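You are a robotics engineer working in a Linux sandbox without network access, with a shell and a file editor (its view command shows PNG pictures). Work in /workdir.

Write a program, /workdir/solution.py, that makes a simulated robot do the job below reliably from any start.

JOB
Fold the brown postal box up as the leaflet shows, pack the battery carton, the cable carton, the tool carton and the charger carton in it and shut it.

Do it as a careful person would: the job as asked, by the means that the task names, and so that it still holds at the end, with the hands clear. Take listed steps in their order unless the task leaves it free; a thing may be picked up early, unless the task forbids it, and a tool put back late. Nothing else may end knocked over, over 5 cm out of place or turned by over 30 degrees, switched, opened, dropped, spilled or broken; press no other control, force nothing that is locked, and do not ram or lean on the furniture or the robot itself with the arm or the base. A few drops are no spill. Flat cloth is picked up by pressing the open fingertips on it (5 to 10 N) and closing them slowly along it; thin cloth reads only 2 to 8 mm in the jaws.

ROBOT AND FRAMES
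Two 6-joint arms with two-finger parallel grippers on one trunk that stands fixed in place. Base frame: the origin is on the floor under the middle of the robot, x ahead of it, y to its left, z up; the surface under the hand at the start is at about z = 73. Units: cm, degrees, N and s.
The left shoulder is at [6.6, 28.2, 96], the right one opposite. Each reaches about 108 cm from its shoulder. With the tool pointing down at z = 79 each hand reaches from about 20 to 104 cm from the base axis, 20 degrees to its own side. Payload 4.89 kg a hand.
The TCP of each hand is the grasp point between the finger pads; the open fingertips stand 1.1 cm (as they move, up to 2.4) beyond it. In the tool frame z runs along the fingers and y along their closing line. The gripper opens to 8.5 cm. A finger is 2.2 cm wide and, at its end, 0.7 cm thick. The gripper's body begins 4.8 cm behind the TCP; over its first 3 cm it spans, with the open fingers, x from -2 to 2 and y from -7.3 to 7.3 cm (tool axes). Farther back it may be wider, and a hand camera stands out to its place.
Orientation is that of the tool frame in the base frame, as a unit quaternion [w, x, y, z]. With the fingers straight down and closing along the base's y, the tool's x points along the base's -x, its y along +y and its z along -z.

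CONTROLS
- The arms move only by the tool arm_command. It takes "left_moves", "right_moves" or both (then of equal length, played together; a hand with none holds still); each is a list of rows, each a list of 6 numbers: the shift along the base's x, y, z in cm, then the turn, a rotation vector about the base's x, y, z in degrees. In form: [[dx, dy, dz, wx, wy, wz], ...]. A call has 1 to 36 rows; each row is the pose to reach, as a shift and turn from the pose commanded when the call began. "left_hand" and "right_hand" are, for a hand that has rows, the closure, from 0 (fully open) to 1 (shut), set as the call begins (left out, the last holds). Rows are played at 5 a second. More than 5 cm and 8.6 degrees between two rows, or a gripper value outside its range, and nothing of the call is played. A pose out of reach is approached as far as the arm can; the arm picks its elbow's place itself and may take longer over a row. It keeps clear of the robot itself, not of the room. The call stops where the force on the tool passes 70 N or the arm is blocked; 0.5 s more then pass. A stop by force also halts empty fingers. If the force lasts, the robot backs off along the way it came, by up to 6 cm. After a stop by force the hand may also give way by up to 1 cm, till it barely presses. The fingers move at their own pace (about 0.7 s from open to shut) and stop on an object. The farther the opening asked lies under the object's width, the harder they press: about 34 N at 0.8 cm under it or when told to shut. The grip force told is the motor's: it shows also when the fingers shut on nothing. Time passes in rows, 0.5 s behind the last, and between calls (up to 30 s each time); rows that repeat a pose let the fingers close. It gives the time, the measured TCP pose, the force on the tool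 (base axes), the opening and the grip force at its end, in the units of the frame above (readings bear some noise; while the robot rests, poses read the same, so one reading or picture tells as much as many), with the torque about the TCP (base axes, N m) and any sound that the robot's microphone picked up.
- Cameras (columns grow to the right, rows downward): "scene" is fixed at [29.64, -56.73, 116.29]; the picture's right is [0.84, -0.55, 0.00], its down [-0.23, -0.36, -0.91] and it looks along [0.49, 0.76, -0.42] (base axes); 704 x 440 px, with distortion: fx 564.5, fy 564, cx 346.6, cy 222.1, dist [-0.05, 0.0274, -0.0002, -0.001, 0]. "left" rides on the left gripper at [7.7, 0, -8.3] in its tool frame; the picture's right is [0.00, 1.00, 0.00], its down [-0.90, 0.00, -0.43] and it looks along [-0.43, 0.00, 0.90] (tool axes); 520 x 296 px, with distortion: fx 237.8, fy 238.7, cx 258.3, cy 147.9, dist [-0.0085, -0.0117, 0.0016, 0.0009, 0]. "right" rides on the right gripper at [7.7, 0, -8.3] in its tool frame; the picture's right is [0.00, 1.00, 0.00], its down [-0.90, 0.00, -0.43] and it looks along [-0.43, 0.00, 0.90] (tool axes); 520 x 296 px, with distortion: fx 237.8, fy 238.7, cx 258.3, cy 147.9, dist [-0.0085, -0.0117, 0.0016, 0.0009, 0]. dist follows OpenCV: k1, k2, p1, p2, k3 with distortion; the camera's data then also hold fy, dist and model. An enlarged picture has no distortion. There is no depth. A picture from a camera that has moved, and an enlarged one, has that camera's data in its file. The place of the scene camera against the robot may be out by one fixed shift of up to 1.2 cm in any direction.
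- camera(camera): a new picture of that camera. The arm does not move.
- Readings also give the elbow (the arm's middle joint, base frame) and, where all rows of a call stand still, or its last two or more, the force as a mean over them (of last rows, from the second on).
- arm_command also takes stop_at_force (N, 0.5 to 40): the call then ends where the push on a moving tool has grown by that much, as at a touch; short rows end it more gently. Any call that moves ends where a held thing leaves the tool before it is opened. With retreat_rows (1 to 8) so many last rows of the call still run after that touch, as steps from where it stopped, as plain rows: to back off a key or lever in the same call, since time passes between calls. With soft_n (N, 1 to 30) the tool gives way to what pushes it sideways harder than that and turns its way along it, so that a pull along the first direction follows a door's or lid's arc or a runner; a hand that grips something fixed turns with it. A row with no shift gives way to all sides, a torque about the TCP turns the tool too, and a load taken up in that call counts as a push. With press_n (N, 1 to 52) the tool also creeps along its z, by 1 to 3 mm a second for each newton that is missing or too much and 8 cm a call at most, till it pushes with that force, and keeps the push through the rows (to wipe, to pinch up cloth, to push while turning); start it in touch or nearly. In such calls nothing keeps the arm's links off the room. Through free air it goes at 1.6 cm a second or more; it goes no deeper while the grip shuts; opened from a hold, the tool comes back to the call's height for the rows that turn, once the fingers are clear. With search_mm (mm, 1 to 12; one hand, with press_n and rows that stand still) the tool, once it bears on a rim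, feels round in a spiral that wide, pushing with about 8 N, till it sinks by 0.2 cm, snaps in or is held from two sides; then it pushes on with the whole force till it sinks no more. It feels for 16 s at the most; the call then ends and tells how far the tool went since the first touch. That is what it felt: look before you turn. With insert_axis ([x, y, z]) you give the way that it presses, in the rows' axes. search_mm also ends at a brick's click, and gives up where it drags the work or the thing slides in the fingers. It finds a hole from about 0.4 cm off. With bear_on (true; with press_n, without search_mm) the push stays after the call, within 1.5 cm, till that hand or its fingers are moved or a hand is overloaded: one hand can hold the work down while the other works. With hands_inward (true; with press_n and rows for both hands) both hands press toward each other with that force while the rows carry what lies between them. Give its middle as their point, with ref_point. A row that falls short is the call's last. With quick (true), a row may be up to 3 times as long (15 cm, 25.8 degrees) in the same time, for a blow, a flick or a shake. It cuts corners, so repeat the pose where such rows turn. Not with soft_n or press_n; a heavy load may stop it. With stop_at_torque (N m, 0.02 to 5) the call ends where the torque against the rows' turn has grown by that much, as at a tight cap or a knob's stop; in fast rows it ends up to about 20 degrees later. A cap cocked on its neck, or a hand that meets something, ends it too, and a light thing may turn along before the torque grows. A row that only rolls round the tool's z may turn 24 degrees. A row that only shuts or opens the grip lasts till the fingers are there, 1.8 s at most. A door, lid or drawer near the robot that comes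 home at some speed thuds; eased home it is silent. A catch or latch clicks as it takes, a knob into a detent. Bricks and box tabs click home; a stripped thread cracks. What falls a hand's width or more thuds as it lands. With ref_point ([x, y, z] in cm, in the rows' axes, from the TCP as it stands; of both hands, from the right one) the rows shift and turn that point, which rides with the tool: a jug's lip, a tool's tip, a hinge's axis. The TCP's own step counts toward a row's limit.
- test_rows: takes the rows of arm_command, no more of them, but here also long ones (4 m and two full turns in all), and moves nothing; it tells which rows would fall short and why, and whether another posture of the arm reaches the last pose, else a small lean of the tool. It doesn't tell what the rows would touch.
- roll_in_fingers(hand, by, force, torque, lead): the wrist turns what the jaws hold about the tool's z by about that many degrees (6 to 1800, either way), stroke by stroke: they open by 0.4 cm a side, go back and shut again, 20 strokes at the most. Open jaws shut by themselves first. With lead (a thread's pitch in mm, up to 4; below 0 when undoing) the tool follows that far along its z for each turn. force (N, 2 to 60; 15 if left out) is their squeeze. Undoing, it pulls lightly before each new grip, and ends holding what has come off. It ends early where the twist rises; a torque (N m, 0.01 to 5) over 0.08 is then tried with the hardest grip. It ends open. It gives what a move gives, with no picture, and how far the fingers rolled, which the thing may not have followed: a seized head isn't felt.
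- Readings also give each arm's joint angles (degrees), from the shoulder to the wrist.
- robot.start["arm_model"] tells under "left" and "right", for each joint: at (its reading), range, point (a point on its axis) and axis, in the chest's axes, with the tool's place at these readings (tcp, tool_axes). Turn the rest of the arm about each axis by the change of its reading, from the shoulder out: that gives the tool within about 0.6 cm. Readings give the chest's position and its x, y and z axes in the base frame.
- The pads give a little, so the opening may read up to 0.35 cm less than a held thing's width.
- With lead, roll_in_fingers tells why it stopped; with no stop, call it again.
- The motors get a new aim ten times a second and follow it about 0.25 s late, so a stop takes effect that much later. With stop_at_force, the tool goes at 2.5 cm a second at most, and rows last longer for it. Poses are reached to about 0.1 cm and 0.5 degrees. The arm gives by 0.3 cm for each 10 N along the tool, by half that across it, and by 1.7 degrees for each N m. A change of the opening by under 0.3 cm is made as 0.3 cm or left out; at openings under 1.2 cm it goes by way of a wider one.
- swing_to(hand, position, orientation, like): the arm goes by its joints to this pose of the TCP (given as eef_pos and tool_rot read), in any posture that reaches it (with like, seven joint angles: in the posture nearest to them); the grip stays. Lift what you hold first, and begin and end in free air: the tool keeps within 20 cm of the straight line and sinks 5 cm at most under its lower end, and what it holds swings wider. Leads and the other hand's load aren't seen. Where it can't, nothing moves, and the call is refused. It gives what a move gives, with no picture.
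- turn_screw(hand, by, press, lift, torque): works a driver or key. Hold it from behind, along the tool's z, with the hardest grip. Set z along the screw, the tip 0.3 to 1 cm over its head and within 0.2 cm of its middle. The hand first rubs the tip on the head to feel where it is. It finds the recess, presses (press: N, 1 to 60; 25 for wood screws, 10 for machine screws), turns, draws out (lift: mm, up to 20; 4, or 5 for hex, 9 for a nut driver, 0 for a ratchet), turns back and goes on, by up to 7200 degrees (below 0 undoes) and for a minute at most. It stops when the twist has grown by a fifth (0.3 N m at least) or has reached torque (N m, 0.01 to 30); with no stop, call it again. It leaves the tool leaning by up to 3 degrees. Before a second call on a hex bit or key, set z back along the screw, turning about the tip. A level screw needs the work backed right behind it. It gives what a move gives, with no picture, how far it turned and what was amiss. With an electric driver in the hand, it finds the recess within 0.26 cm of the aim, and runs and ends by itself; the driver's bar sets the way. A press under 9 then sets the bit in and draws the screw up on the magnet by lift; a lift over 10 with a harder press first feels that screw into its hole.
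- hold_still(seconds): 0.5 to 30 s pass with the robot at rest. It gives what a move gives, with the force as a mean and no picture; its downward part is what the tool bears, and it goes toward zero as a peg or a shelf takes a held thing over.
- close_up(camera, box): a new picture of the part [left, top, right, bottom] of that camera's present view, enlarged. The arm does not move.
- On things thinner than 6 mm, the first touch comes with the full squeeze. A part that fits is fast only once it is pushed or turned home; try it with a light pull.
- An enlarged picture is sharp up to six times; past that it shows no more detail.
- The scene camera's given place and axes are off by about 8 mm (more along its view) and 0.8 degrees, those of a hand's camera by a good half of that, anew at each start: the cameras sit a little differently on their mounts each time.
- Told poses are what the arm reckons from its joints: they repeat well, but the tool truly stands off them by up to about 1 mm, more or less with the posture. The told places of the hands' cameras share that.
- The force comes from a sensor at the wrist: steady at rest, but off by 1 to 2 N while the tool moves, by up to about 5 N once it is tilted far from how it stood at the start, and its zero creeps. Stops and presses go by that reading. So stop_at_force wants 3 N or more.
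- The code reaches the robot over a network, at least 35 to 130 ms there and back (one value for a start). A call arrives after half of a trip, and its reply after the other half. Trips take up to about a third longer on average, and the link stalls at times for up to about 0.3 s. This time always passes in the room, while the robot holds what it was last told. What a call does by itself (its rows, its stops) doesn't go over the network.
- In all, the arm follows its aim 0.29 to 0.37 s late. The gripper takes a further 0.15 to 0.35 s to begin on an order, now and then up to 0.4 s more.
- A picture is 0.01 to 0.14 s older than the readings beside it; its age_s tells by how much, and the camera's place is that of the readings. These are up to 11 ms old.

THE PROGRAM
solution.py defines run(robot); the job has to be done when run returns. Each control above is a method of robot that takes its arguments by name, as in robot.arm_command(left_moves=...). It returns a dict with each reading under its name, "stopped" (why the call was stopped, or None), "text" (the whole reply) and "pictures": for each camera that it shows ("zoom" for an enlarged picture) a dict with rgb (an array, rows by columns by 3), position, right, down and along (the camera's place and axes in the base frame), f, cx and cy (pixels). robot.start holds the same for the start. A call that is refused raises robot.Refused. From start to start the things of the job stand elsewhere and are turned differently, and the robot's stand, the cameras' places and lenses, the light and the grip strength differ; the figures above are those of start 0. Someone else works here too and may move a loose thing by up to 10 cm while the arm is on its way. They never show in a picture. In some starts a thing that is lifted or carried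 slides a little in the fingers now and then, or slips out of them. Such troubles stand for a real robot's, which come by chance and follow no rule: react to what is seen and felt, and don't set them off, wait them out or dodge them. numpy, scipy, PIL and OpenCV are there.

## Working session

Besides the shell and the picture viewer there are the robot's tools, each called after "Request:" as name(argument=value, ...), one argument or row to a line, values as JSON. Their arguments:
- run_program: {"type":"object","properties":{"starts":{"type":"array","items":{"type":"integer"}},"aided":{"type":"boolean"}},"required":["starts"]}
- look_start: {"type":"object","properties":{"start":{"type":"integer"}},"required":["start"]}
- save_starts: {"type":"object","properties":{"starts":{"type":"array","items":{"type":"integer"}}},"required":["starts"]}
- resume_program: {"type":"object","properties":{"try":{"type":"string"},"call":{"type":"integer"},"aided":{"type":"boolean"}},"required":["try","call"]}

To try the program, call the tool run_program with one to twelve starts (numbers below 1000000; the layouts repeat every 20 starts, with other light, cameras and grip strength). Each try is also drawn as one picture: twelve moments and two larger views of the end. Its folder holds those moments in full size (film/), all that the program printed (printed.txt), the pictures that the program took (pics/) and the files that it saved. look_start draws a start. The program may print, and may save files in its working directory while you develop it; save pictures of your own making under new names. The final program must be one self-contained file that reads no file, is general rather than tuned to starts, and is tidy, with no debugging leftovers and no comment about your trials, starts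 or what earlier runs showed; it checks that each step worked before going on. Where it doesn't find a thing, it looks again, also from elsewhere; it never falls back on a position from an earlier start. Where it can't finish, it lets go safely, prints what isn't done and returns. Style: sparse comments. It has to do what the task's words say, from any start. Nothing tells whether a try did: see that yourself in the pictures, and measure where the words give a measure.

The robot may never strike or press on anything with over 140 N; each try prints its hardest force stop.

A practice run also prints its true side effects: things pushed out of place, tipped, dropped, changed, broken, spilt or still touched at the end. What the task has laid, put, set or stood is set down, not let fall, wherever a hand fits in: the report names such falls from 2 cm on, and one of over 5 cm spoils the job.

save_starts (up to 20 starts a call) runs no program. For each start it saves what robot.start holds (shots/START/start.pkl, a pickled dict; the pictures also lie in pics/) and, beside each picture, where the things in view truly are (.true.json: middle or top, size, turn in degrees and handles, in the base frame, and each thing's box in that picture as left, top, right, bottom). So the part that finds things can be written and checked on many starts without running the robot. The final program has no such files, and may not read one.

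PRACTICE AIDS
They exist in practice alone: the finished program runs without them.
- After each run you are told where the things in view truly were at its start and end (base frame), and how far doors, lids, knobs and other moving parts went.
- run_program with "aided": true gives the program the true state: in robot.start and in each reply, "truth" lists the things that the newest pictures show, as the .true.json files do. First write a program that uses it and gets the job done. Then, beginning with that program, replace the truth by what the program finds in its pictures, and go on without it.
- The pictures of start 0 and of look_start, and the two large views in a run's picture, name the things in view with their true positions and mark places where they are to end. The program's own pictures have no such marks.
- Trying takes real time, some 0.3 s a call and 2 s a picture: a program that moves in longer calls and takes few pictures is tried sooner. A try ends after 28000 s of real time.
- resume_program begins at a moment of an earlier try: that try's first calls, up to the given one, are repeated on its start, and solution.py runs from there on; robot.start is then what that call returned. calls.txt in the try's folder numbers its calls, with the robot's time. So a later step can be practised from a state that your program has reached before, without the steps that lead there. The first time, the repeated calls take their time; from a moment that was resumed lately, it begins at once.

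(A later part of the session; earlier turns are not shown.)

```bash
cd /workdir && cat src/a_core.py src/b_sight.py
```

```text
"""Folds the postal box, packs the four cartons and shuts the lid.

Box frame: u across the box, away from the robot; v from the front wall to the lid;
z up from the table; the origin is the middle of the bottom. Units: cm, degrees, N.
"""
import re

import cv2
import numpy as np
from scipy.optimize import least_squares
from scipy.spatial.transform import Rotation

U, V, Z = np.eye(3)
HANDS = ("left", "right")
TABLE_Z = 73.0
CARD = 0.3
OPEN = 8.52


class Failed(Exception):
    """A step did not work and could not be put right."""


class Stopped(Failed):
    """The robot ended a move early."""


def unit(a):
    a = np.asarray(a, float)
    return a / np.linalg.norm(a)


def sin(degrees):
    return np.sin(np.radians(degrees))


def cos(degrees):
    return np.cos(np.radians(degrees))


def turn(axis, degrees):
    return Rotation.from_rotvec(np.radians(degrees) * np.asarray(axis, float)).as_matrix()


def rotvec(matrix):
    return np.degrees(Rotation.from_matrix(matrix).as_rotvec())


def tool_axes(fingers, camera_side):
    z = unit(fingers)
    x = unit(camera_side - z * np.dot(camera_side, z))
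    return np.column_stack([x, np.cross(z, x), z])


def leaning(toward, degrees, camera_side=-U):
    """Tool axes with the fingers down and the wrist leaning to a level direction."""
    return turn(np.cross(Z, unit(toward)), degrees) @ tool_axes(-Z, camera_side)


def steps(start, end, size):
    return np.linspace(start, end, int(np.ceil(abs(end - start) / size)) + 1)


def fingertip_reach(width):
    """How far the fingertips stand beyond the TCP at this opening."""
    return np.sqrt(5.75 ** 2 - (width / 2 - 0.57) ** 2) - 3.32


def tip_corners(width=0.0):
    return np.array([[x, y * (width / 2 + 0.7), fingertip_reach(width)]
                     for x in (-1.1, 1.1) for y in (-1, 1)])


def tips_at(u, v, z, axes, width=0.0):
    """Pose with the middle of the fingertips over (u, v) and their lowest point at z."""
    corners = tip_corners(width) @ axes.T
    middle = corners.mean(0)
    return np.array([u - middle[0], v - middle[1], z - corners[:, 2].min()]), axes


def shifted(pose, by):
    return pose[0] + by, pose[1]


def at_height(pose, z):
    return np.array([pose[0][0], pose[0][1], z]), pose[1]


class Panel:
    """A panel of the flat blank; `out` points from its crease to its free edge."""

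    def __init__(self, parent, crease, out, outline):
        self.parent = parent
        self.crease = np.array([*crease, CARD / 2])
        self.out = np.asarray(out, float)
        self.outline = np.array([[u, v, CARD / 2] for u, v in outline])


def both_halves(half):
    return half + [(-u, v) for u, v in reversed(half)]


def blank_panels():
    panels = {
        "bottom": Panel(None, (0, 0), V, both_halves([(8.65, -8.16), (8.65, 8.16)])),
        "front wall": Panel("bottom", (0, -8.16), -V, both_halves([(8.7, -8.16), (8.7, -13.07)])),
        "wall top": Panel("front wall", (0, -13.07), -V, both_halves([(8.35, -13.07), (8.35, -13.76)])),
        "inner wall": Panel("wall top", (0, -13.76), -V, both_halves(
            [(8.35, -13.76), (8.0, -18.5), (6.5, -18.5), (6.2, -18.76), (3.3, -18.76), (3.0, -18.5)])),
        "back wall": Panel("bottom", (0, 8.16), V, both_halves([(8.7, 8.16), (8.7, 13.06)])),
        "lid": Panel("back wall", (0, 13.06), V, both_halves([(8.19, 13.06), (8.19, 28.35)])),
        "flap": Panel("lid", (0, 28.35), V, both_halves([(7.7, 28.35), (6.6, 32.4)])),
    }
    for name, s in (("near", -1), ("far", 1)):
        def add(part, parent, crease, out, outline):
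            panels[f"{name} {part}"] = Panel(parent, (s * crease[0], crease[1]), out,
                                             [(s * u, v) for u, v in outline])
        add("side", "bottom", (8.65, 0), s * U, [(8.65, -7.82), (13.52, -7.82), (13.52, 7.82), (8.65, 7.82)])
        add("front ear", f"{name} side", (8.65, -7.82), -V,
            [(8.95, -7.82), (13.3, -7.82), (13.3, -12.05), (12.2, -13.85), (8.95, -13.85)])
        add("back ear", f"{name} side", (8.65, 7.82), V,
            [(8.95, 7.82), (13.3, 7.82), (13.3, 11.5), (12.3, 13.35), (8.95, 13.35)])
        add("wing", "lid", (8.19, 0), s * U,
            [(8.19, 13.65), (9.2, 13.9), (10.65, 15.25), (11.62, 16.83), (12.27, 18.2), (12.27, 26.07), (8.19, 27.7)])
    return panels


PANELS = blank_panels()


def panel_frames(angles):
    """For each panel (R, t), taking its flat points to where they are with these folds."""
    frames = {}
    for name, panel in PANELS.items():
        rot, shift = frames.get(panel.parent, (np.eye(3), np.zeros(3)))
        fold = turn(np.cross(panel.out, Z), angles.get(name, 0.0))
        frames[name] = rot @ fold, shift + rot @ (panel.crease - fold @ panel.crease)
    return frames


class Crease:
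    """The arc of one panel, with the panels that carry it folded by `angles`."""

    def __init__(self, name, angles=None):
        panel = PANELS[name]
        rot, shift = panel_frames(angles or {})[panel.parent]
        self.origin, self.out, self.up = rot @ panel.crease + shift, rot @ panel.out, rot @ Z

    def along(self, angle):
        return cos(angle) * self.out + sin(angle) * self.up

    def normal(self, angle):
        return self.along(angle + 90)

    def outside(self, angle, radius):
        return self.origin + radius * self.along(angle) - CARD / 2 * self.normal(angle)


class BoxFrame:
    """Where the box lies. `side` is 1 with the lid to the robot's left, -1 to its right."""

    def __init__(self, x, y, yaw, side, z=TABLE_Z):
        self.origin, self.yaw, self.side = np.array([x, y, z], float), yaw, side
        self.axes = turn(Z, yaw) @ np.diag([1, side, 1])

    def to_world(self, points):
        return np.asarray(points) @ self.axes.T + self.origin

    def to_box(self, points):
        return (np.asarray(points) - self.origin) @ self.axes

    def world_pose(self, pose):
        return self.to_world(pose[0]), self.axes @ pose[1] @ np.diag([1, self.side, 1])

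    def box_pose(self, pose):
        return self.to_box(pose[0]), self.axes.T @ pose[1] @ np.diag([1, self.side, 1])


class Arms:
    """Plays lists of absolute poses (position, axes) and keeps the newest readings."""

    def __init__(self, robot):
        self.robot = robot
        self.reading = robot.start
        self.aim = {hand: self.pose(hand) for hand in HANDS}
        self.zero = {hand: np.zeros(3) for hand in HANDS}
        self.clicks = 0

    def pose(self, hand):
        w, x, y, z = self.reading[f"{hand}_tool_rot"]
        return np.array(self.reading[f"{hand}_eef_pos"]), Rotation.from_quat([x, y, z, w]).as_matrix()

    def force(self, hand):
        return self.reading.get(f"{hand}_mean force", self.reading[f"{hand}_ft_force"]) - self.zero[hand]

    def settle(self, hand):
        """In free air: makes up for a pose that is off its aim and zeroes the force."""
        goal, here = self.aim[hand], self.pose(hand)
        if np.linalg.norm(goal[0] - here[0]) > 0.2 or np.linalg.norm(rotvec(goal[1] @ here[1].T)) > 1.2:
            dbg('resync', hand, goal[0] - here[0], rotvec(goal[1] @ here[1].T))
            self.aim[hand] = here
            self.move({hand: [goal]}, rest=2)
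        self.zero[hand] = self.zero[hand] + self.force(hand)

    def width(self, hand):
        return self.reading[f"{hand}_grip_width"]

    def _rows(self, paths, step, rest):
        rows = {hand: [] for hand in paths}
        last = {hand: self.aim[hand] for hand in paths}
        for i in range(max(map(len, paths.values()))):
            goals = {hand: path[min(i, len(path) - 1)] for hand, path in paths.items()}
            legs = {hand: (goal[0] - last[hand][0], rotvec(goal[1] @ last[hand][1].T))
                    for hand, goal in goals.items()}
            count = int(max(max(np.linalg.norm(shift) / step, np.linalg.norm(spin) / 8.3)
                            for shift, spin in legs.values())) + 1
            for hand, (shift, spin) in legs.items():
                rows[hand] += [(last[hand][0] + shift * k / count, turn(spin, k / count) @ last[hand][1])
                               for k in range(1, count + 1)]
            last = goals
        return {hand: poses + poses[-1:] * rest for hand, poses in rows.items()}

    def move(self, paths, widths=None, step=4.5, rest=0, carrying=False, **options):
        """Both paths advance waypoint by waypoint; `rest` rows stand still at the end."""
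        rows = self._rows(paths, step, rest)
        grips = {f"{hand}_hand": float(np.clip(1 - width / OPEN, 0, 1)) for hand, width in (widths or {}).items()}
        stops = 0
        while all(rows.values()):
            moves = {f"{hand}_moves": [np.r_[p - self.aim[hand][0], rotvec(axes @ self.aim[hand][1].T)].tolist()
                                       for p, axes in poses[:36]] for hand, poses in rows.items()}
            self.reading = self.robot.arm_command(**moves, **grips, **options)
            self.clicks += (self.reading.get("heard") or "").count("click")
            why = self.reading["stopped"]
            if not why:
                self.aim.update({hand: poses[:36][-1] for hand, poses in rows.items()})
                rows = {hand: poses[36:] for hand, poses in rows.items()}
                continue
            before, self.aim = self.aim, {hand: self.pose(hand) for hand in HANDS}
            stops += 1
            # Card that springs away from a finger ends a call like a lost load does.
            if "left the tool" not in why or carrying or stops > 4:
                raise Stopped(f"a move was {why}")
            row = re.search(r"row (\d+)", why)
            done = int(row.group(1)) - 1 if row else 0
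            rows = self._rows({hand: rows[hand][done:] or rows[hand][-1:] if hand in rows else [before[hand]]
                               for hand in HANDS}, max(step, 1.5), 0)


CARD_WARMTH = 0.44


def hand_spheres(width):
    """Spheres (x, y, z, radius) in the tool frame that cover a hand and its wrist."""
    tip, half = fingertip_reach(width), width / 2
    finger = [(half + 0.4, tip - 0.5, 1.3), (half + 0.5, tip - 1.8, 1.4), (half + 0.8, tip - 3.3, 1.7),
              (half + 1.4, tip - 5.2, 2.2), (half / 2 + 2.6, -5.8, 2.6)]
    return np.array([(0, side * y, z, radius) for y, z, radius in finger for side in (-1, 1)]
                    + [(0, 0, -8.8, 4.5), (0, 0, -12.5, 4.8), (8.1, 0, -10, 3.3), (-3.5, 0, -11, 3.3),
                       (0, 0, -17, 5), (0, 0, -22, 6), (0, 0, -27, 6.5)])


class Picture:
    """A picture with its camera. Card is told from the grey table by its warmth, log(red / blue)."""

    def __init__(self, data, hand, hands, grey=None):
        self.hand, self.data = hand, data
        self.focal = np.array([data["f"], data.get("fy", data["f"])])
        self.centre = np.array([data["cx"], data["cy"]])
        self.dist = np.asarray(data.get("dist", np.zeros(5)), float)
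        self.mount(np.zeros(6))
        self.rgb = cv2.GaussianBlur(data["rgb"].astype(np.float32), (0, 0), 0.7)
        red, green, blue = np.moveaxis(np.log(self.rgb + 6), 2, 0)
        self.warmth, self.greenness, self.light = red - blue, green - (red + blue) / 2, (red + green + blue) / 3
        self.balance(grey)
        self.seen = np.ones(red.shape, np.float32)
        rays = self.rays(np.dstack(np.meshgrid(np.arange(red.shape[1]), np.arange(red.shape[0]))))
        for name, (position, axes), width in hands:
            for *centre, radius in hand_spheres(width)[:10 if name == hand else None]:
                to = position + axes @ centre - self.position
                self.seen[rays @ to > np.sqrt(max(to @ to - (radius + 0.25) ** 2, 0))] = 0

    def balance(self, grey):
        if grey is None:
            counts = np.histogram(self.warmth[self.light > 4], 120, (-0.35, 0.85))[0]
            counts = np.convolve(counts, np.hanning(11), "same")
            warmth = -0.345 + 0.01 * np.argmax(counts[:-44] * counts[44:])
            grey = warmth, np.median(self.greenness[abs(self.warmth - warmth - CARD_WARMTH) < 0.05]) - 0.035
        self.grey = grey
        self.warmth -= grey[0]
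        self.greenness -= grey[1]
        self.brown = self.rgb[..., 0] + 6 - np.float32(np.exp(grey[0])) * (self.rgb[..., 2] + 6)
        self.card = (np.clip((self.warmth - 0.25) / 0.08, -1, 1)
                     * ((abs(self.warmth - 0.25) < 0.6) & (abs(self.greenness) < 0.17)))

    def mount(self, error):
        """Sets how far the camera sits off its told place: a shift and a turn in its own axes."""
        told = np.column_stack([self.data[key] for key in ("right", "down", "along")])
        self.position, self.axes = self.data["position"] + told @ error[:3], told @ turn(error[3:], 1)

    def _distorted(self, xy):
        k1, k2, p1, p2, k3 = self.dist
        x, y = xy[..., 0], xy[..., 1]
        r2 = np.minimum(x * x + y * y, 2.0)
        gain = 1 + r2 * (k1 + r2 * (k2 + r2 * k3))
        return np.stack([x * gain + 2 * p1 * x * y + p2 * (r2 + 2 * x * x),
                         y * gain + 2 * p2 * x * y + p1 * (r2 + 2 * y * y)], -1)

    def pixels(self, points):
        local = (points - self.position) @ self.axes
        return self._distorted(np.clip(local[..., :2] / np.maximum(local[..., 2:], 0.5), -30, 30)) * self.focal + self.centre

    def rays(self, pixels):
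        xy = seen = (pixels - self.centre) / self.focal
        for _ in range(6):
            xy = xy + seen - self._distorted(xy)
        rays = np.concatenate([xy, np.ones_like(xy[..., :1])], -1) @ self.axes.T
        return rays / np.linalg.norm(rays, axis=-1, keepdims=True)

    def cast(self, points, z):
        """Where the lines of sight through the points meet a level plane."""
        sight = points - self.position
        return self.position + sight * (z - self.position[2]) / sight[..., 2:]

    @staticmethod
    def sample(layer, pixels):
        flat = pixels.astype(np.float32).reshape(len(pixels), -1, 2)
        return cv2.remap(layer, flat, None, cv2.INTER_LINEAR).reshape(pixels.shape[:-1] + layer.shape[2:])


def along_outline(outline, spacing=0.5):
    """Evenly spaced points on a polygon, clear of its corners, and the direction of the edge at each."""
    points, tangents = [], []
    for a, b in zip(outline, np.roll(outline, -1, 0)):
        count = max(round(np.linalg.norm(b - a) / spacing), 1)
        points += [a + (b - a) * (k + 0.5) / count for k in range(count)]
        tangents += [unit(b - a)] * count
    return np.array(points), np.array(tangents)


class BoxModel:
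    """The box as a picture shows it, for a frame and the angles of its folds."""
    FACES = (-CARD / 2 * Z, CARD / 2 * Z)

    def __init__(self):
        parts = [(i, *along_outline(panel.outline + face)) for i, panel in enumerate(PANELS.values())
                 for face in self.FACES]
        self.panel = np.concatenate([[i] * len(points) for i, points, _ in parts])
        self.points, self.tangents = (np.concatenate([part[k] for part in parts]) for k in (1, 2))

    def place(self, box, angles, index=slice(None), ahead=0.0):
        rots, shifts = (np.array(a)[self.panel[index]] for a in zip(*panel_frames(angles).values()))
        return box.to_world(np.einsum("nij,nj->ni", rots, self.points[index] + ahead * self.tangents[index]) + shifts)

    def draw(self, shape, project, box, angles):
        mask = np.zeros(shape, np.uint8)
        for name, (rot, shift) in panel_frames(angles).items():
            a, b = (np.int32(16 * project(box.to_world((PANELS[name].outline + face) @ rot.T + shift)))
                    for face in self.FACES)
            for polygon in [a, b, *np.stack([a, b, np.roll(b, 1, 0), np.roll(a, 1, 0)], 1)]:
                cv2.fillPoly(mask, [polygon], 1, shift=4)
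        return mask.astype(np.float32)

    def matches(self, picture, box, angles, reach):
        """Pairs the model's outline with the card's edges nearby: (samples, pixels, normals, share found)."""
        mask = self.draw(np.multiply(picture.seen.shape, 2), lambda p: 2 * picture.pixels(p), box, angles)
        pixels = picture.pixels(self.place(box, angles))
        normals = (picture.pixels(self.place(box, angles, ahead=0.1)) - pixels) @ [[0, 1], [-1, 0]]
        normals /= np.linalg.norm(normals, axis=1, keepdims=True) + 1e-9
        normals[picture.sample(mask, 2 * (pixels + 1.5 * normals)) > 0.5] *= -1

        def across(layer, offsets, scale=1):
            return picture.sample(layer, scale * (pixels[:, None] + normals[:, None] * np.asarray(offsets)[:, None]))

        offsets = np.arange(-reach - 3, reach + 3.1, 0.5)
        outline = (across(mask, [0.9, 2, 3, 4], 2).max(1) < 0.5) & (across(picture.seen, [-4, 0, 4]).min(1) > 0.9)
        brown, card, seen = (across(layer, offsets) for layer in (picture.brown, picture.card, picture.seen))
        fall = brown[:, 4:-8] - brown[:, 8:-4]
        edge = (card[:, :-12] > 0.3) & (card[:, 12:] < -0.3) & (seen[:, :-12] > 0.9) & (seen[:, 12:] > 0.9)
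        edge[:, 1:-1] &= (fall[:, 1:-1] >= fall[:, :-2]) & (fall[:, 1:-1] > fall[:, 2:])
        edge[:, [0, -1]] = False
        index = np.flatnonzero(outline & edge.any(1))
        best = np.where(edge, fall, -np.inf)[index].argmax(1)
        before, peak, after = (fall[index, best + k] for k in (-1, 0, 1))
        offset = offsets[best + 6] + 0.25 * (after - before) / (2 * peak - before - after)
        return index, pixels[index] + offset[:, None] * normals[index], normals[index], outline.sum()

    def search(self, pictures, box, angles, span, yaws, sides):
        """The frame, within `span` of the given one, whose outline covers most card and least table."""
        cell, half = 0.6, 62
        cells = int(span / cell) + half
        grid = box.origin + cell * np.dstack([*np.meshgrid(*[np.arange(-cells, cells + 1)] * 2), np.zeros([2 * cells + 1] * 2)])
        maps = [picture.sample(picture.card * picture.seen, picture.pixels(grid)) for picture in pictures]
        best = -np.inf, box
        for side in sides:
            for yaw in yaws:
                frame = BoxFrame(*box.origin[:2], yaw, side)
                score = sum(cv2.matchTemplate(card, self.draw(
                    [2 * half + 1] * 2, lambda p: (picture.cast(p, TABLE_Z) - box.origin)[:, :2] / cell + half,
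                    frame, angles), cv2.TM_CCORR) for picture, card in zip(pictures, maps))
                _, top, _, place = cv2.minMaxLoc(score)
                if top > best[0]:
                    best = top, BoxFrame(*(box.origin[:2] + cell * (np.array(place) + half - cells)), yaw, side)
        return best[1]

    def fit(self, pictures, box, angles, loose=(), mounts=None, reaches=(6, 3, 2)):
        """Refines the frame and the loose angles, and with `mounts` also how the cameras sit.

        Also gives the share of the outline in view that lies on an edge of card.
        """
        hands, angles = list(mounts or ()), dict(angles)
        expected = np.r_[box.origin[:2], box.yaw, [angles.get(name, 0) for name in loose], np.zeros(6 * len(hands))]
        spread = np.r_[1, 1, 3, [6] * len(loose), [0.12, 0.12, 0.3, 0.2, 0.2, 0.2] * len(hands)]
        state = np.r_[expected[:3 + len(loose)], *(mounts[hand] for hand in hands)]

        def apply(x):
            angles.update(zip(loose, x[3:]))
            for hand, error in zip(hands, x[3 + len(loose):].reshape(-1, 6)):
                mounts[hand] = error
            for picture in pictures if hands else ():
                picture.mount(mounts[picture.hand])
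            return BoxFrame(*x[:3], box.side)

        def misses(x):
            frame = apply(x)
            return np.concatenate([((picture.pixels(self.place(frame, angles, index)) - pixels) * normals).sum(1)
                                   for picture, (index, pixels, normals, _) in zip(pictures, found)])

        for reach in reaches:
            frame = apply(state)
            found = [self.matches(picture, frame, angles, reach) for picture in pictures]
            state = least_squares(lambda x: np.r_[misses(x), np.repeat((x - expected) / spread / 4, 16)], state,
                                  loss="soft_l1", f_scale=0.25 * reach, x_scale=spread, ftol=1e-4).x
        share = (abs(misses(state)) < 1.5).sum() / (sum(match[3] for match in found) + 10)
        self.debug = found, misses(state)
        return apply(state), angles, share
```

```bash
cd /workdir && cat src/d_bench.py src/e_fold.py src/f_pack.py
```

```text
CLEAR = 9.0
GIVE = 0.04
DOWN = tool_axes(-Z, -U)
ARM_BASES = {"left": np.array([6.0, 42.0, 96.0]), "right": np.array([6.0, -42.0, 96.0])}


def spare_reach(hand, pose):
    """How much farther the arm could stretch at this pose."""
    wrist = pose[0] - 24.2 * pose[1][:, 2] - ARM_BASES[hand]
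    return 80.5 - np.hypot(np.sqrt(wrist[0] ** 2 + wrist[1] ** 2 - 13.3 ** 2) - 10, wrist[2])


def view_pose(hand, target, height, camera_side=-U):
    """Pose from which the hand camera sees a point past the fingers, as steeply as the reach allows."""
    for slant in range(0, 40, 4):
        axes = leaning(-camera_side, 17 - slant, camera_side)
        pose = target + height * (cos(slant) * Z + sin(slant) * camera_side) - axes @ [7.7, 0, -8.3], axes
        if spare_reach(hand, pose) > 1.5:
            break
    return pose


class Bench:
    """Moves and looks in the box frame. `front` and `rear` are the hands at those ends."""

    def __init__(self, arms, eyes, box):
        self.arms, self.eyes, self.box = arms, eyes, box
        self.rear, self.front = HANDS if box.side > 0 else HANDS[::-1]
        self.angles = {}

    def other(self, hand):
        return self.front if hand == self.rear else self.rear

    def end(self, hand):
        return V if hand == self.rear else -V

    def nearer_hand(self, point):
        return min(HANDS, key=lambda hand: np.linalg.norm(self.box.to_world(point) - ARM_BASES[hand]))

    def aim(self, hand):
        return self.box.box_pose(self.arms.aim[hand])

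    def pose(self, hand):
        return self.box.box_pose(self.arms.pose(hand))

    def force(self, hand):
        return self.arms.force(hand) @ self.box.axes

    def move(self, paths, widths=None, **how):
        self.arms.move({hand: [self.box.world_pose(pose) for pose in path] for hand, path in paths.items()},
                       widths, **how)

    def grip(self, hand, width, **how):
        self.move({hand: [self.aim(hand)]}, {hand: width}, rest=1, **how)
        return self.arms.width(hand)

    def travel(self, goals, widths=None, height=CLEAR, **how):
        """Up, across and down to each goal, which lies in free air."""
        paths = {}
        for hand, goal in goals.items():
            here = self.aim(hand)
            paths[hand] = [at_height(here, max(height, here[0][2])), at_height(goal, max(height, goal[0][2])), goal]
        self.move(paths, widths, rest=2, **how)
        for hand in goals:
            self.arms.settle(hand)

    def aside(self, hand):
        return tips_at(-6, 7 + 33 * self.end(hand)[1], 20, DOWN)

    def step_aside(self, hand):
        self.travel({hand: self.aside(hand)}, height=14)

    def press(self, hand, pose, newtons):
        """Presses straight down from a touch pose, correcting for the give of the arm."""
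        self.move({hand: [pose, shifted(pose, -newtons * GIVE * (Z + 0.3 * U))]}, step=0.8, rest=1)
        for _ in range(4):
            missing = newtons * Z - self.force(hand)
            if np.linalg.norm(missing) < 2 + 0.07 * newtons:
                break
            self.move({hand: [shifted(self.aim(hand), -GIVE * (missing + 0.3 * missing[2] * U))]}, rest=1)

    def hold(self, hand, v, lean, newtons, width=3.5):
        """Holds the blank down on its middle line with two fingertips."""
        pose = tips_at(0, v, CARD, leaning(self.end(hand), lean, self.end(hand)), width)
        self.travel({hand: shifted(pose, 0.8 * Z), self.other(hand): self.aside(self.other(hand))}, {hand: width}, 12)
        self.press(hand, pose, newtons)
        self.log("hold")

    def let_go(self, hand):
        touch = self.pose(hand)
        self.move({hand: [touch, shifted(touch, 1.0 * Z)]}, {hand: self.arms.width(hand) + 0.5}, step=0.8)

    def view(self, hand, point, height):
        pose = view_pose(hand, self.box.to_world(point), height, -self.box.axes[:, 0])
        self.travel({hand: self.box.box_pose(pose)}, {hand: OPEN}, 14)

    def look(self, hand, v, loose=(), height=34):
        """Finds the box again from above, and the angles of the loose panels."""
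        self.view(hand, [-1, v, 0], height)
        self.box, angles = self.eyes.box(hand, self.box, self.angles, loose)
        self.angles.update(angles)
        self.log(f"look {angles}")


SIDE, WING, FLAP, FRONT, BACK = 4.87, 4.06, 4.05, 10.32, 20.3
UPRIGHT = {"near side": 90, "far side": 90}
SIDE_GRIP = tips_at(-8.67, -2.5, 2.5, leaning(-V, 33, -V))


def edge_pose(crease, point, axes):
    """Pose with the leading lower edge of the shut fingertips at a point."""
    lead = np.sign(axes[:, 0] @ -crease.out) * 1.1
    return point - axes @ [lead, 0, fingertip_reach(0)], axes


def push_pose(crease, length, offset, axes, angle, drop=1.0):
    """The flank of the shut fingers on a panel's outside, their tips `drop` past its edge."""
    normal = crease.normal(angle)
    if axes[:, 2] @ normal < 0:
        point = crease.outside(angle, length) + drop * axes[:, 2]
    else:
        point = crease.outside(angle, length - drop) - 0.7 * abs(axes[:, 1] @ normal) * normal
    return edge_pose(crease, point + offset, axes)


class Folder(Bench):
    """Steps 2 to 6 of the leaflet: the tray."""

    def pry(self, hand, name, length, offset, camera_side, newtons, angle):
        """Lifts a flat panel by pressing on its cut edge and following the arc."""
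        crease, axes, holder = Crease(name), tool_axes(-Z, camera_side), self.other(hand)
        holding = self.aim(holder)
        braced = shifted(holding, 0.5 * newtons * GIVE * crease.out)

        def at(a, inward):
            return edge_pose(crease, crease.outside(a, length - inward) + offset - 0.1 * Z, axes)

        self.travel({hand: shifted(at(0, -0.6), 0.8 * Z)}, {hand: 0})
        overlap = 0.7 * newtons * GIVE
        self.move({hand: [at(0, -0.5), at(0, -0.5), at(0, 0), at(0, overlap)], holder: [holding] * 3 + [braced]},
                  step=0.7, rest=1)
        for _ in range(3):
            missing = newtons - self.force(hand) @ crease.out
            if -0.2 * newtons < missing < 0.08 * newtons:
                break
            overlap += 0.9 * GIVE * missing
            self.move({hand: [at(0, overlap)]}, rest=1)
        self.log("edge")
        self.move({hand: [at(a, overlap * min(1, 1.6 - a / 50)) for a in steps(0, angle, 25 / length)]})
        self.log(f"pried {name} {overlap:.2f}")
        lifted = self.force(hand) @ crease.out > 2.5
        self.move({hand: [at(0.7 * angle, 0.2 * overlap), at(0.45 * angle, -0.1), at(0.3 * angle, -0.8)],
                   holder: [holding]}, step=0.8)
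        return lifted

    def bend(self, hand, name, length, offset, camera_side, angle, dwell):
        """Pushes a lifted panel over; the longer the dwell, the less it springs back."""
        crease = Crease(name)
        axes = leaning(crease.out, 15, camera_side)
        arc = [push_pose(crease, length, offset, axes, a) for a in steps(21, angle, 9)]
        start = shifted(arc[0], 0.8 * crease.out)
        if self.aim(hand)[0][2] > CLEAR:
            self.travel({hand: start}, {hand: 0})
        self.move({hand: [start] + arc}, step=2.5, rest=dwell)
        self.log(f"bent {angle}")
        self.move({hand: [push_pose(crease, length, offset, axes, a) for a in steps(angle, 0.4 * angle, 16)]})

    def raise_panel(self, hand, name, length, pry_v, bend_v, angle, dwell, wanted):
        """Pries a panel up and bends it until it rests at the wanted angle or more."""
        crease = Crease(name)
        camera_side = -U if crease.out[0] else crease.out
        look_v = self.aim(self.other(hand))[0][1] + 13 * self.end(hand)[1]
        for attempt in range(4):
            if self.angles.get(name, 0) > 14 or self.pry(hand, name, length, pry_v * V, camera_side, 19 + attempt, 54):
                self.bend(hand, name, length, bend_v * V, camera_side, angle, dwell)
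            self.look(hand, look_v, [name])
            if self.angles[name] >= wanted:
                return
            if self.angles[name] > 0.7 * wanted:
                angle = min(angle + 1.3 * (wanted - self.angles[name]) + 4, 172)
        raise Failed(f"the {name} does not stay up")

    def take_side(self):
        """The front hand pinches the near side wall."""
        self.travel({self.front: SIDE_GRIP}, {self.front: 2.6}, 11)
        if not 0.12 < self.grip(self.front, 0) < 0.7:
            raise Failed("the side wall is not between the fingers")

    def leave_side(self):
        self.grip(self.front, 2.4)
        self.move({self.front: [shifted(SIDE_GRIP, -5 * SIDE_GRIP[1][:, 2])]})

    def slide_to(self, goal):
        """Slides the box, which is held by its side wall, to the goal frame."""
        start = self.box
        way = [BoxFrame(*(start.origin + t * (goal.origin - start.origin))[:2],
                        start.yaw + t * (goal.yaw - start.yaw), start.side) for t in np.linspace(0.1, 1, 10)]
        self.arms.move({self.front: [frame.world_pose(SIDE_GRIP) for frame in way]}, step=1.2)
        self.box = goal
        self.log("slid")

    def move_box(self, goal):
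        self.step_aside(self.rear)
        self.take_side()
        self.slide_to(goal)
        self.leave_side()

    def raise_side(self, hand, name):
        away = self.end(hand)[1]
        self.hold(self.other(hand), -3.5 * away, 35, 45)
        self.look(hand, 9 * away)
        self.raise_panel(hand, name, SIDE, -2.5 * away, 5.5 * away, 152, 45, 78)
        self.let_go(self.other(hand))

    def fold_ear(self, hand, name, angle):
        crease = Crease(name, UPRIGHT)

        def at(a):
            normal, facing = crease.normal(a), crease.normal(np.clip(a, 0, 135))
            axes = leaning(-normal, 12, -crease.up[0] * facing)
            corners = tip_corners() @ axes.T
            middle = corners.mean(0)
            return crease.outside(a, 4.0) + 0.85 * Z - middle - ((corners - middle) @ normal).max() * normal, axes

        self.travel({hand: at(-30)}, {hand: 0})
        self.move({hand: [at(a) for a in steps(-22, angle, 8)]}, rest=15)
        self.log("ear bent")
        self.move({hand: [at(a) for a in steps(angle, 78, 8)]})

    def fold_ears(self, hand, end):
        names = [f"near {end} ear", f"far {end} ear"]
        if hand == self.front:
            self.hold(self.rear, 3.5, 35, 35)
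        else:
            self.hold(self.front, -10.5, 25, 25, 6)
        self.look(hand, 10 * self.end(hand)[1], UPRIGHT)
        for attempt in range(3):
            for name in names:
                if self.angles.get(name, 0) < 70:
                    self.fold_ear(hand, name, 159 + 3 * attempt)
            self.look(hand, 10 * self.end(hand)[1], [*UPRIGHT, *names])
            if min(self.angles[name] for name in names) >= 70:
                return self.let_go(self.other(hand))
        raise Failed(f"the {end} ears do not stay in")

    def roll_front(self):
        """Front wall up, its top over the ears, the inner wall down behind them."""
        hand, crease = self.front, Crease("front wall")

        def inner_tip(v, z, width):
            return tips_at(0, v - width / 2, z, DOWN, width)

        self.hold(self.rear, 1.5, 30, 35)
        self.look(hand, -13, UPRIGHT)
        for attempt in range(3):
            if self.pry(hand, "front wall", FRONT, 0 * U, -V, 11 + 2 * attempt, 40):
                break
        self.log("rest")
        arc = [push_pose(crease, FRONT - 0.15, 0 * U, leaning(-V, 12, -V), a, 0.5 + a / 45) for a in steps(7, 90, 7)]
        self.move({hand: [shifted(arc[0], -V)] + arc}, step=2.5, rest=15)
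        self.log("front up")
        start = crease.outside(35, 8.8)
        self.move({hand: arc[-1:3:-2] + [inner_tip(start[1] - 3.5, start[2], 0)]})
        self.log("rest")
        self.move({hand: [inner_tip(p[1] - 1.6, p[2], 0) for p in (crease.outside(a, 8.8) for a in steps(45, 90, 9))]})
        self.move({hand: [inner_tip(-8.86 + 4.0 * sin(a) - 0.15 * cos(a), 5.06 + 4.0 * cos(a) + 0.3 * sin(a), 0)
                          for a in steps(10, 90, 20)]}, step=0.5)
        self.log("top over")
        for width in (1.5, 3.0, 4.6):
            self.move({hand: [inner_tip(-4.6, 5.36, width)]}, {hand: width}, step=0.4)
        for a, width in ((15, 4.6), (35, 4.0), (50, 3.3), (65, 2.5)):
            self.move({hand: [inner_tip(-7.46 + 3.3 * cos(a) + 0.15 * sin(a), 5.06 - 3.3 * sin(a) + 0.15 * cos(a), width)]},
                      {hand: width}, step=0.6)
            self.log(f"inner {a}")
        self.move({hand: [tips_at(0, -7.0, 0.7, DOWN, 2.6)]}, step=0.5)
        self.move({hand: [tips_at(0, -7.4, 0.7, DOWN, 2)]}, {hand: 0}, step=0.15)
        self.log("pinch")
        # The tabs drag on the bottom; rocking the pinched wall outward lets them slip home.
        for _ in range(4):
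            width = self.arms.width(hand)
            v = -8.51 + width / 2
            self.move({hand: [tips_at(0, v, 0.9, leaning(-V, 10), width)]}, step=0.3)
            self.move({hand: [tips_at(0, v, 0.7, DOWN, width)]}, step=0.3)
            self.log("rocked")
            if self.arms.width(hand) < 1.1:
                break
        else:
            raise Failed("the inner wall does not close")
        self.move({hand: [tips_at(0, -7.8, 1.2, DOWN, 3)]}, {hand: 3}, rest=3)
        seat = tips_at(0, -7.3, 5.3, DOWN)
        self.move({hand: [shifted(seat, 1.5 * Z)]})
        self.travel({hand: shifted(seat, 0.7 * Z)}, {hand: 0})
        self.press(hand, seat, 20)
        self.move({hand: [self.aim(hand)]}, rest=15)
        self.log("seated")
        self.let_go(hand)
        if self.arms.clicks < 2:
            raise Failed("the tabs did not click into their slots")
        self.angles.update(dict.fromkeys([*UPRIGHT, "near front ear", "far front ear",
                                          "front wall", "wall top", "inner wall"], 90))
        self.let_go(self.rear)


class Carton:
    def __init__(self, name, size, slot, lengthwise, grip_offset=0.0):
        self.name, self.size = name, np.array(size)
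        self.slot, self.lengthwise, self.grip_offset = np.array([*slot, CARD]), lengthwise, grip_offset


# The slots leave room for the fingers beside the cartons packed before.
CARTONS = (Carton("battery", (4.8, 7.4, 1.7), (-2.7, 3.2), -U, -1.0),
           Carton("cable", (4.2, 6.6, 2.0), (-3.6, -2.8), V),
           Carton("tool", (3.4, 8.4, 1.8), (3.1, -2.7), -U),
           Carton("charger", (4.4, 5.4, 2.4), (4.6, 2.8), -U))


def pack(self, carton):
    width, _, height = carton.size
    for attempt in range(4):
        centre, lengthwise = self.eyes.carton(carton)
        hand = self.nearer_hand(self.box.to_box(centre))
        p = self.box.to_box(centre)
        self.travel({hand: (np.array([min(p[0], 14), p[1], 18]), DOWN), self.other(hand): self.aside(self.other(hand))}, {hand: OPEN}, 18)
        centre, lengthwise = self.eyes.carton(carton, hand)
        p, y = self.box.to_box(centre), lengthwise @ self.box.axes
        y = y if y[0] < 0 else -y
        grasp = tips_at(*(p + carton.grip_offset * y)[:2], p[2] + height / 2 - 1.25, tool_axes(-Z, y), width)
        self.travel({hand: shifted(grasp, 5 * Z)})
        self.eyes.carton(carton, hand)
        self.move({hand: [grasp]}, {hand: width + 2.5}, step=1.5)
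        self.grip(hand, width - 1)
        slot = tips_at(*(carton.slot + carton.grip_offset * carton.lengthwise)[:2], CARD + height - 1.2,
                       tool_axes(-Z, carton.lengthwise), width)
        try:
            self.travel({hand: shifted(slot, 5.6 * Z)}, height=slot[0][2] + 5.6, carrying=True)
            self.eyes.carton(carton, hand)
            self.move({hand: [slot]}, step=1.2, rest=1, carrying=True)
        except Stopped:
            self.log("slipped")
            continue
        self.log(f"{carton.name} down")
        self.grip(hand, width + 0.45)
        self.move({hand: [shifted(slot, 7 * Z)]}, step=2)
        self.view(hand, [0, 0, 0], 26)
        self.eyes.carton(carton, hand)
        return
```

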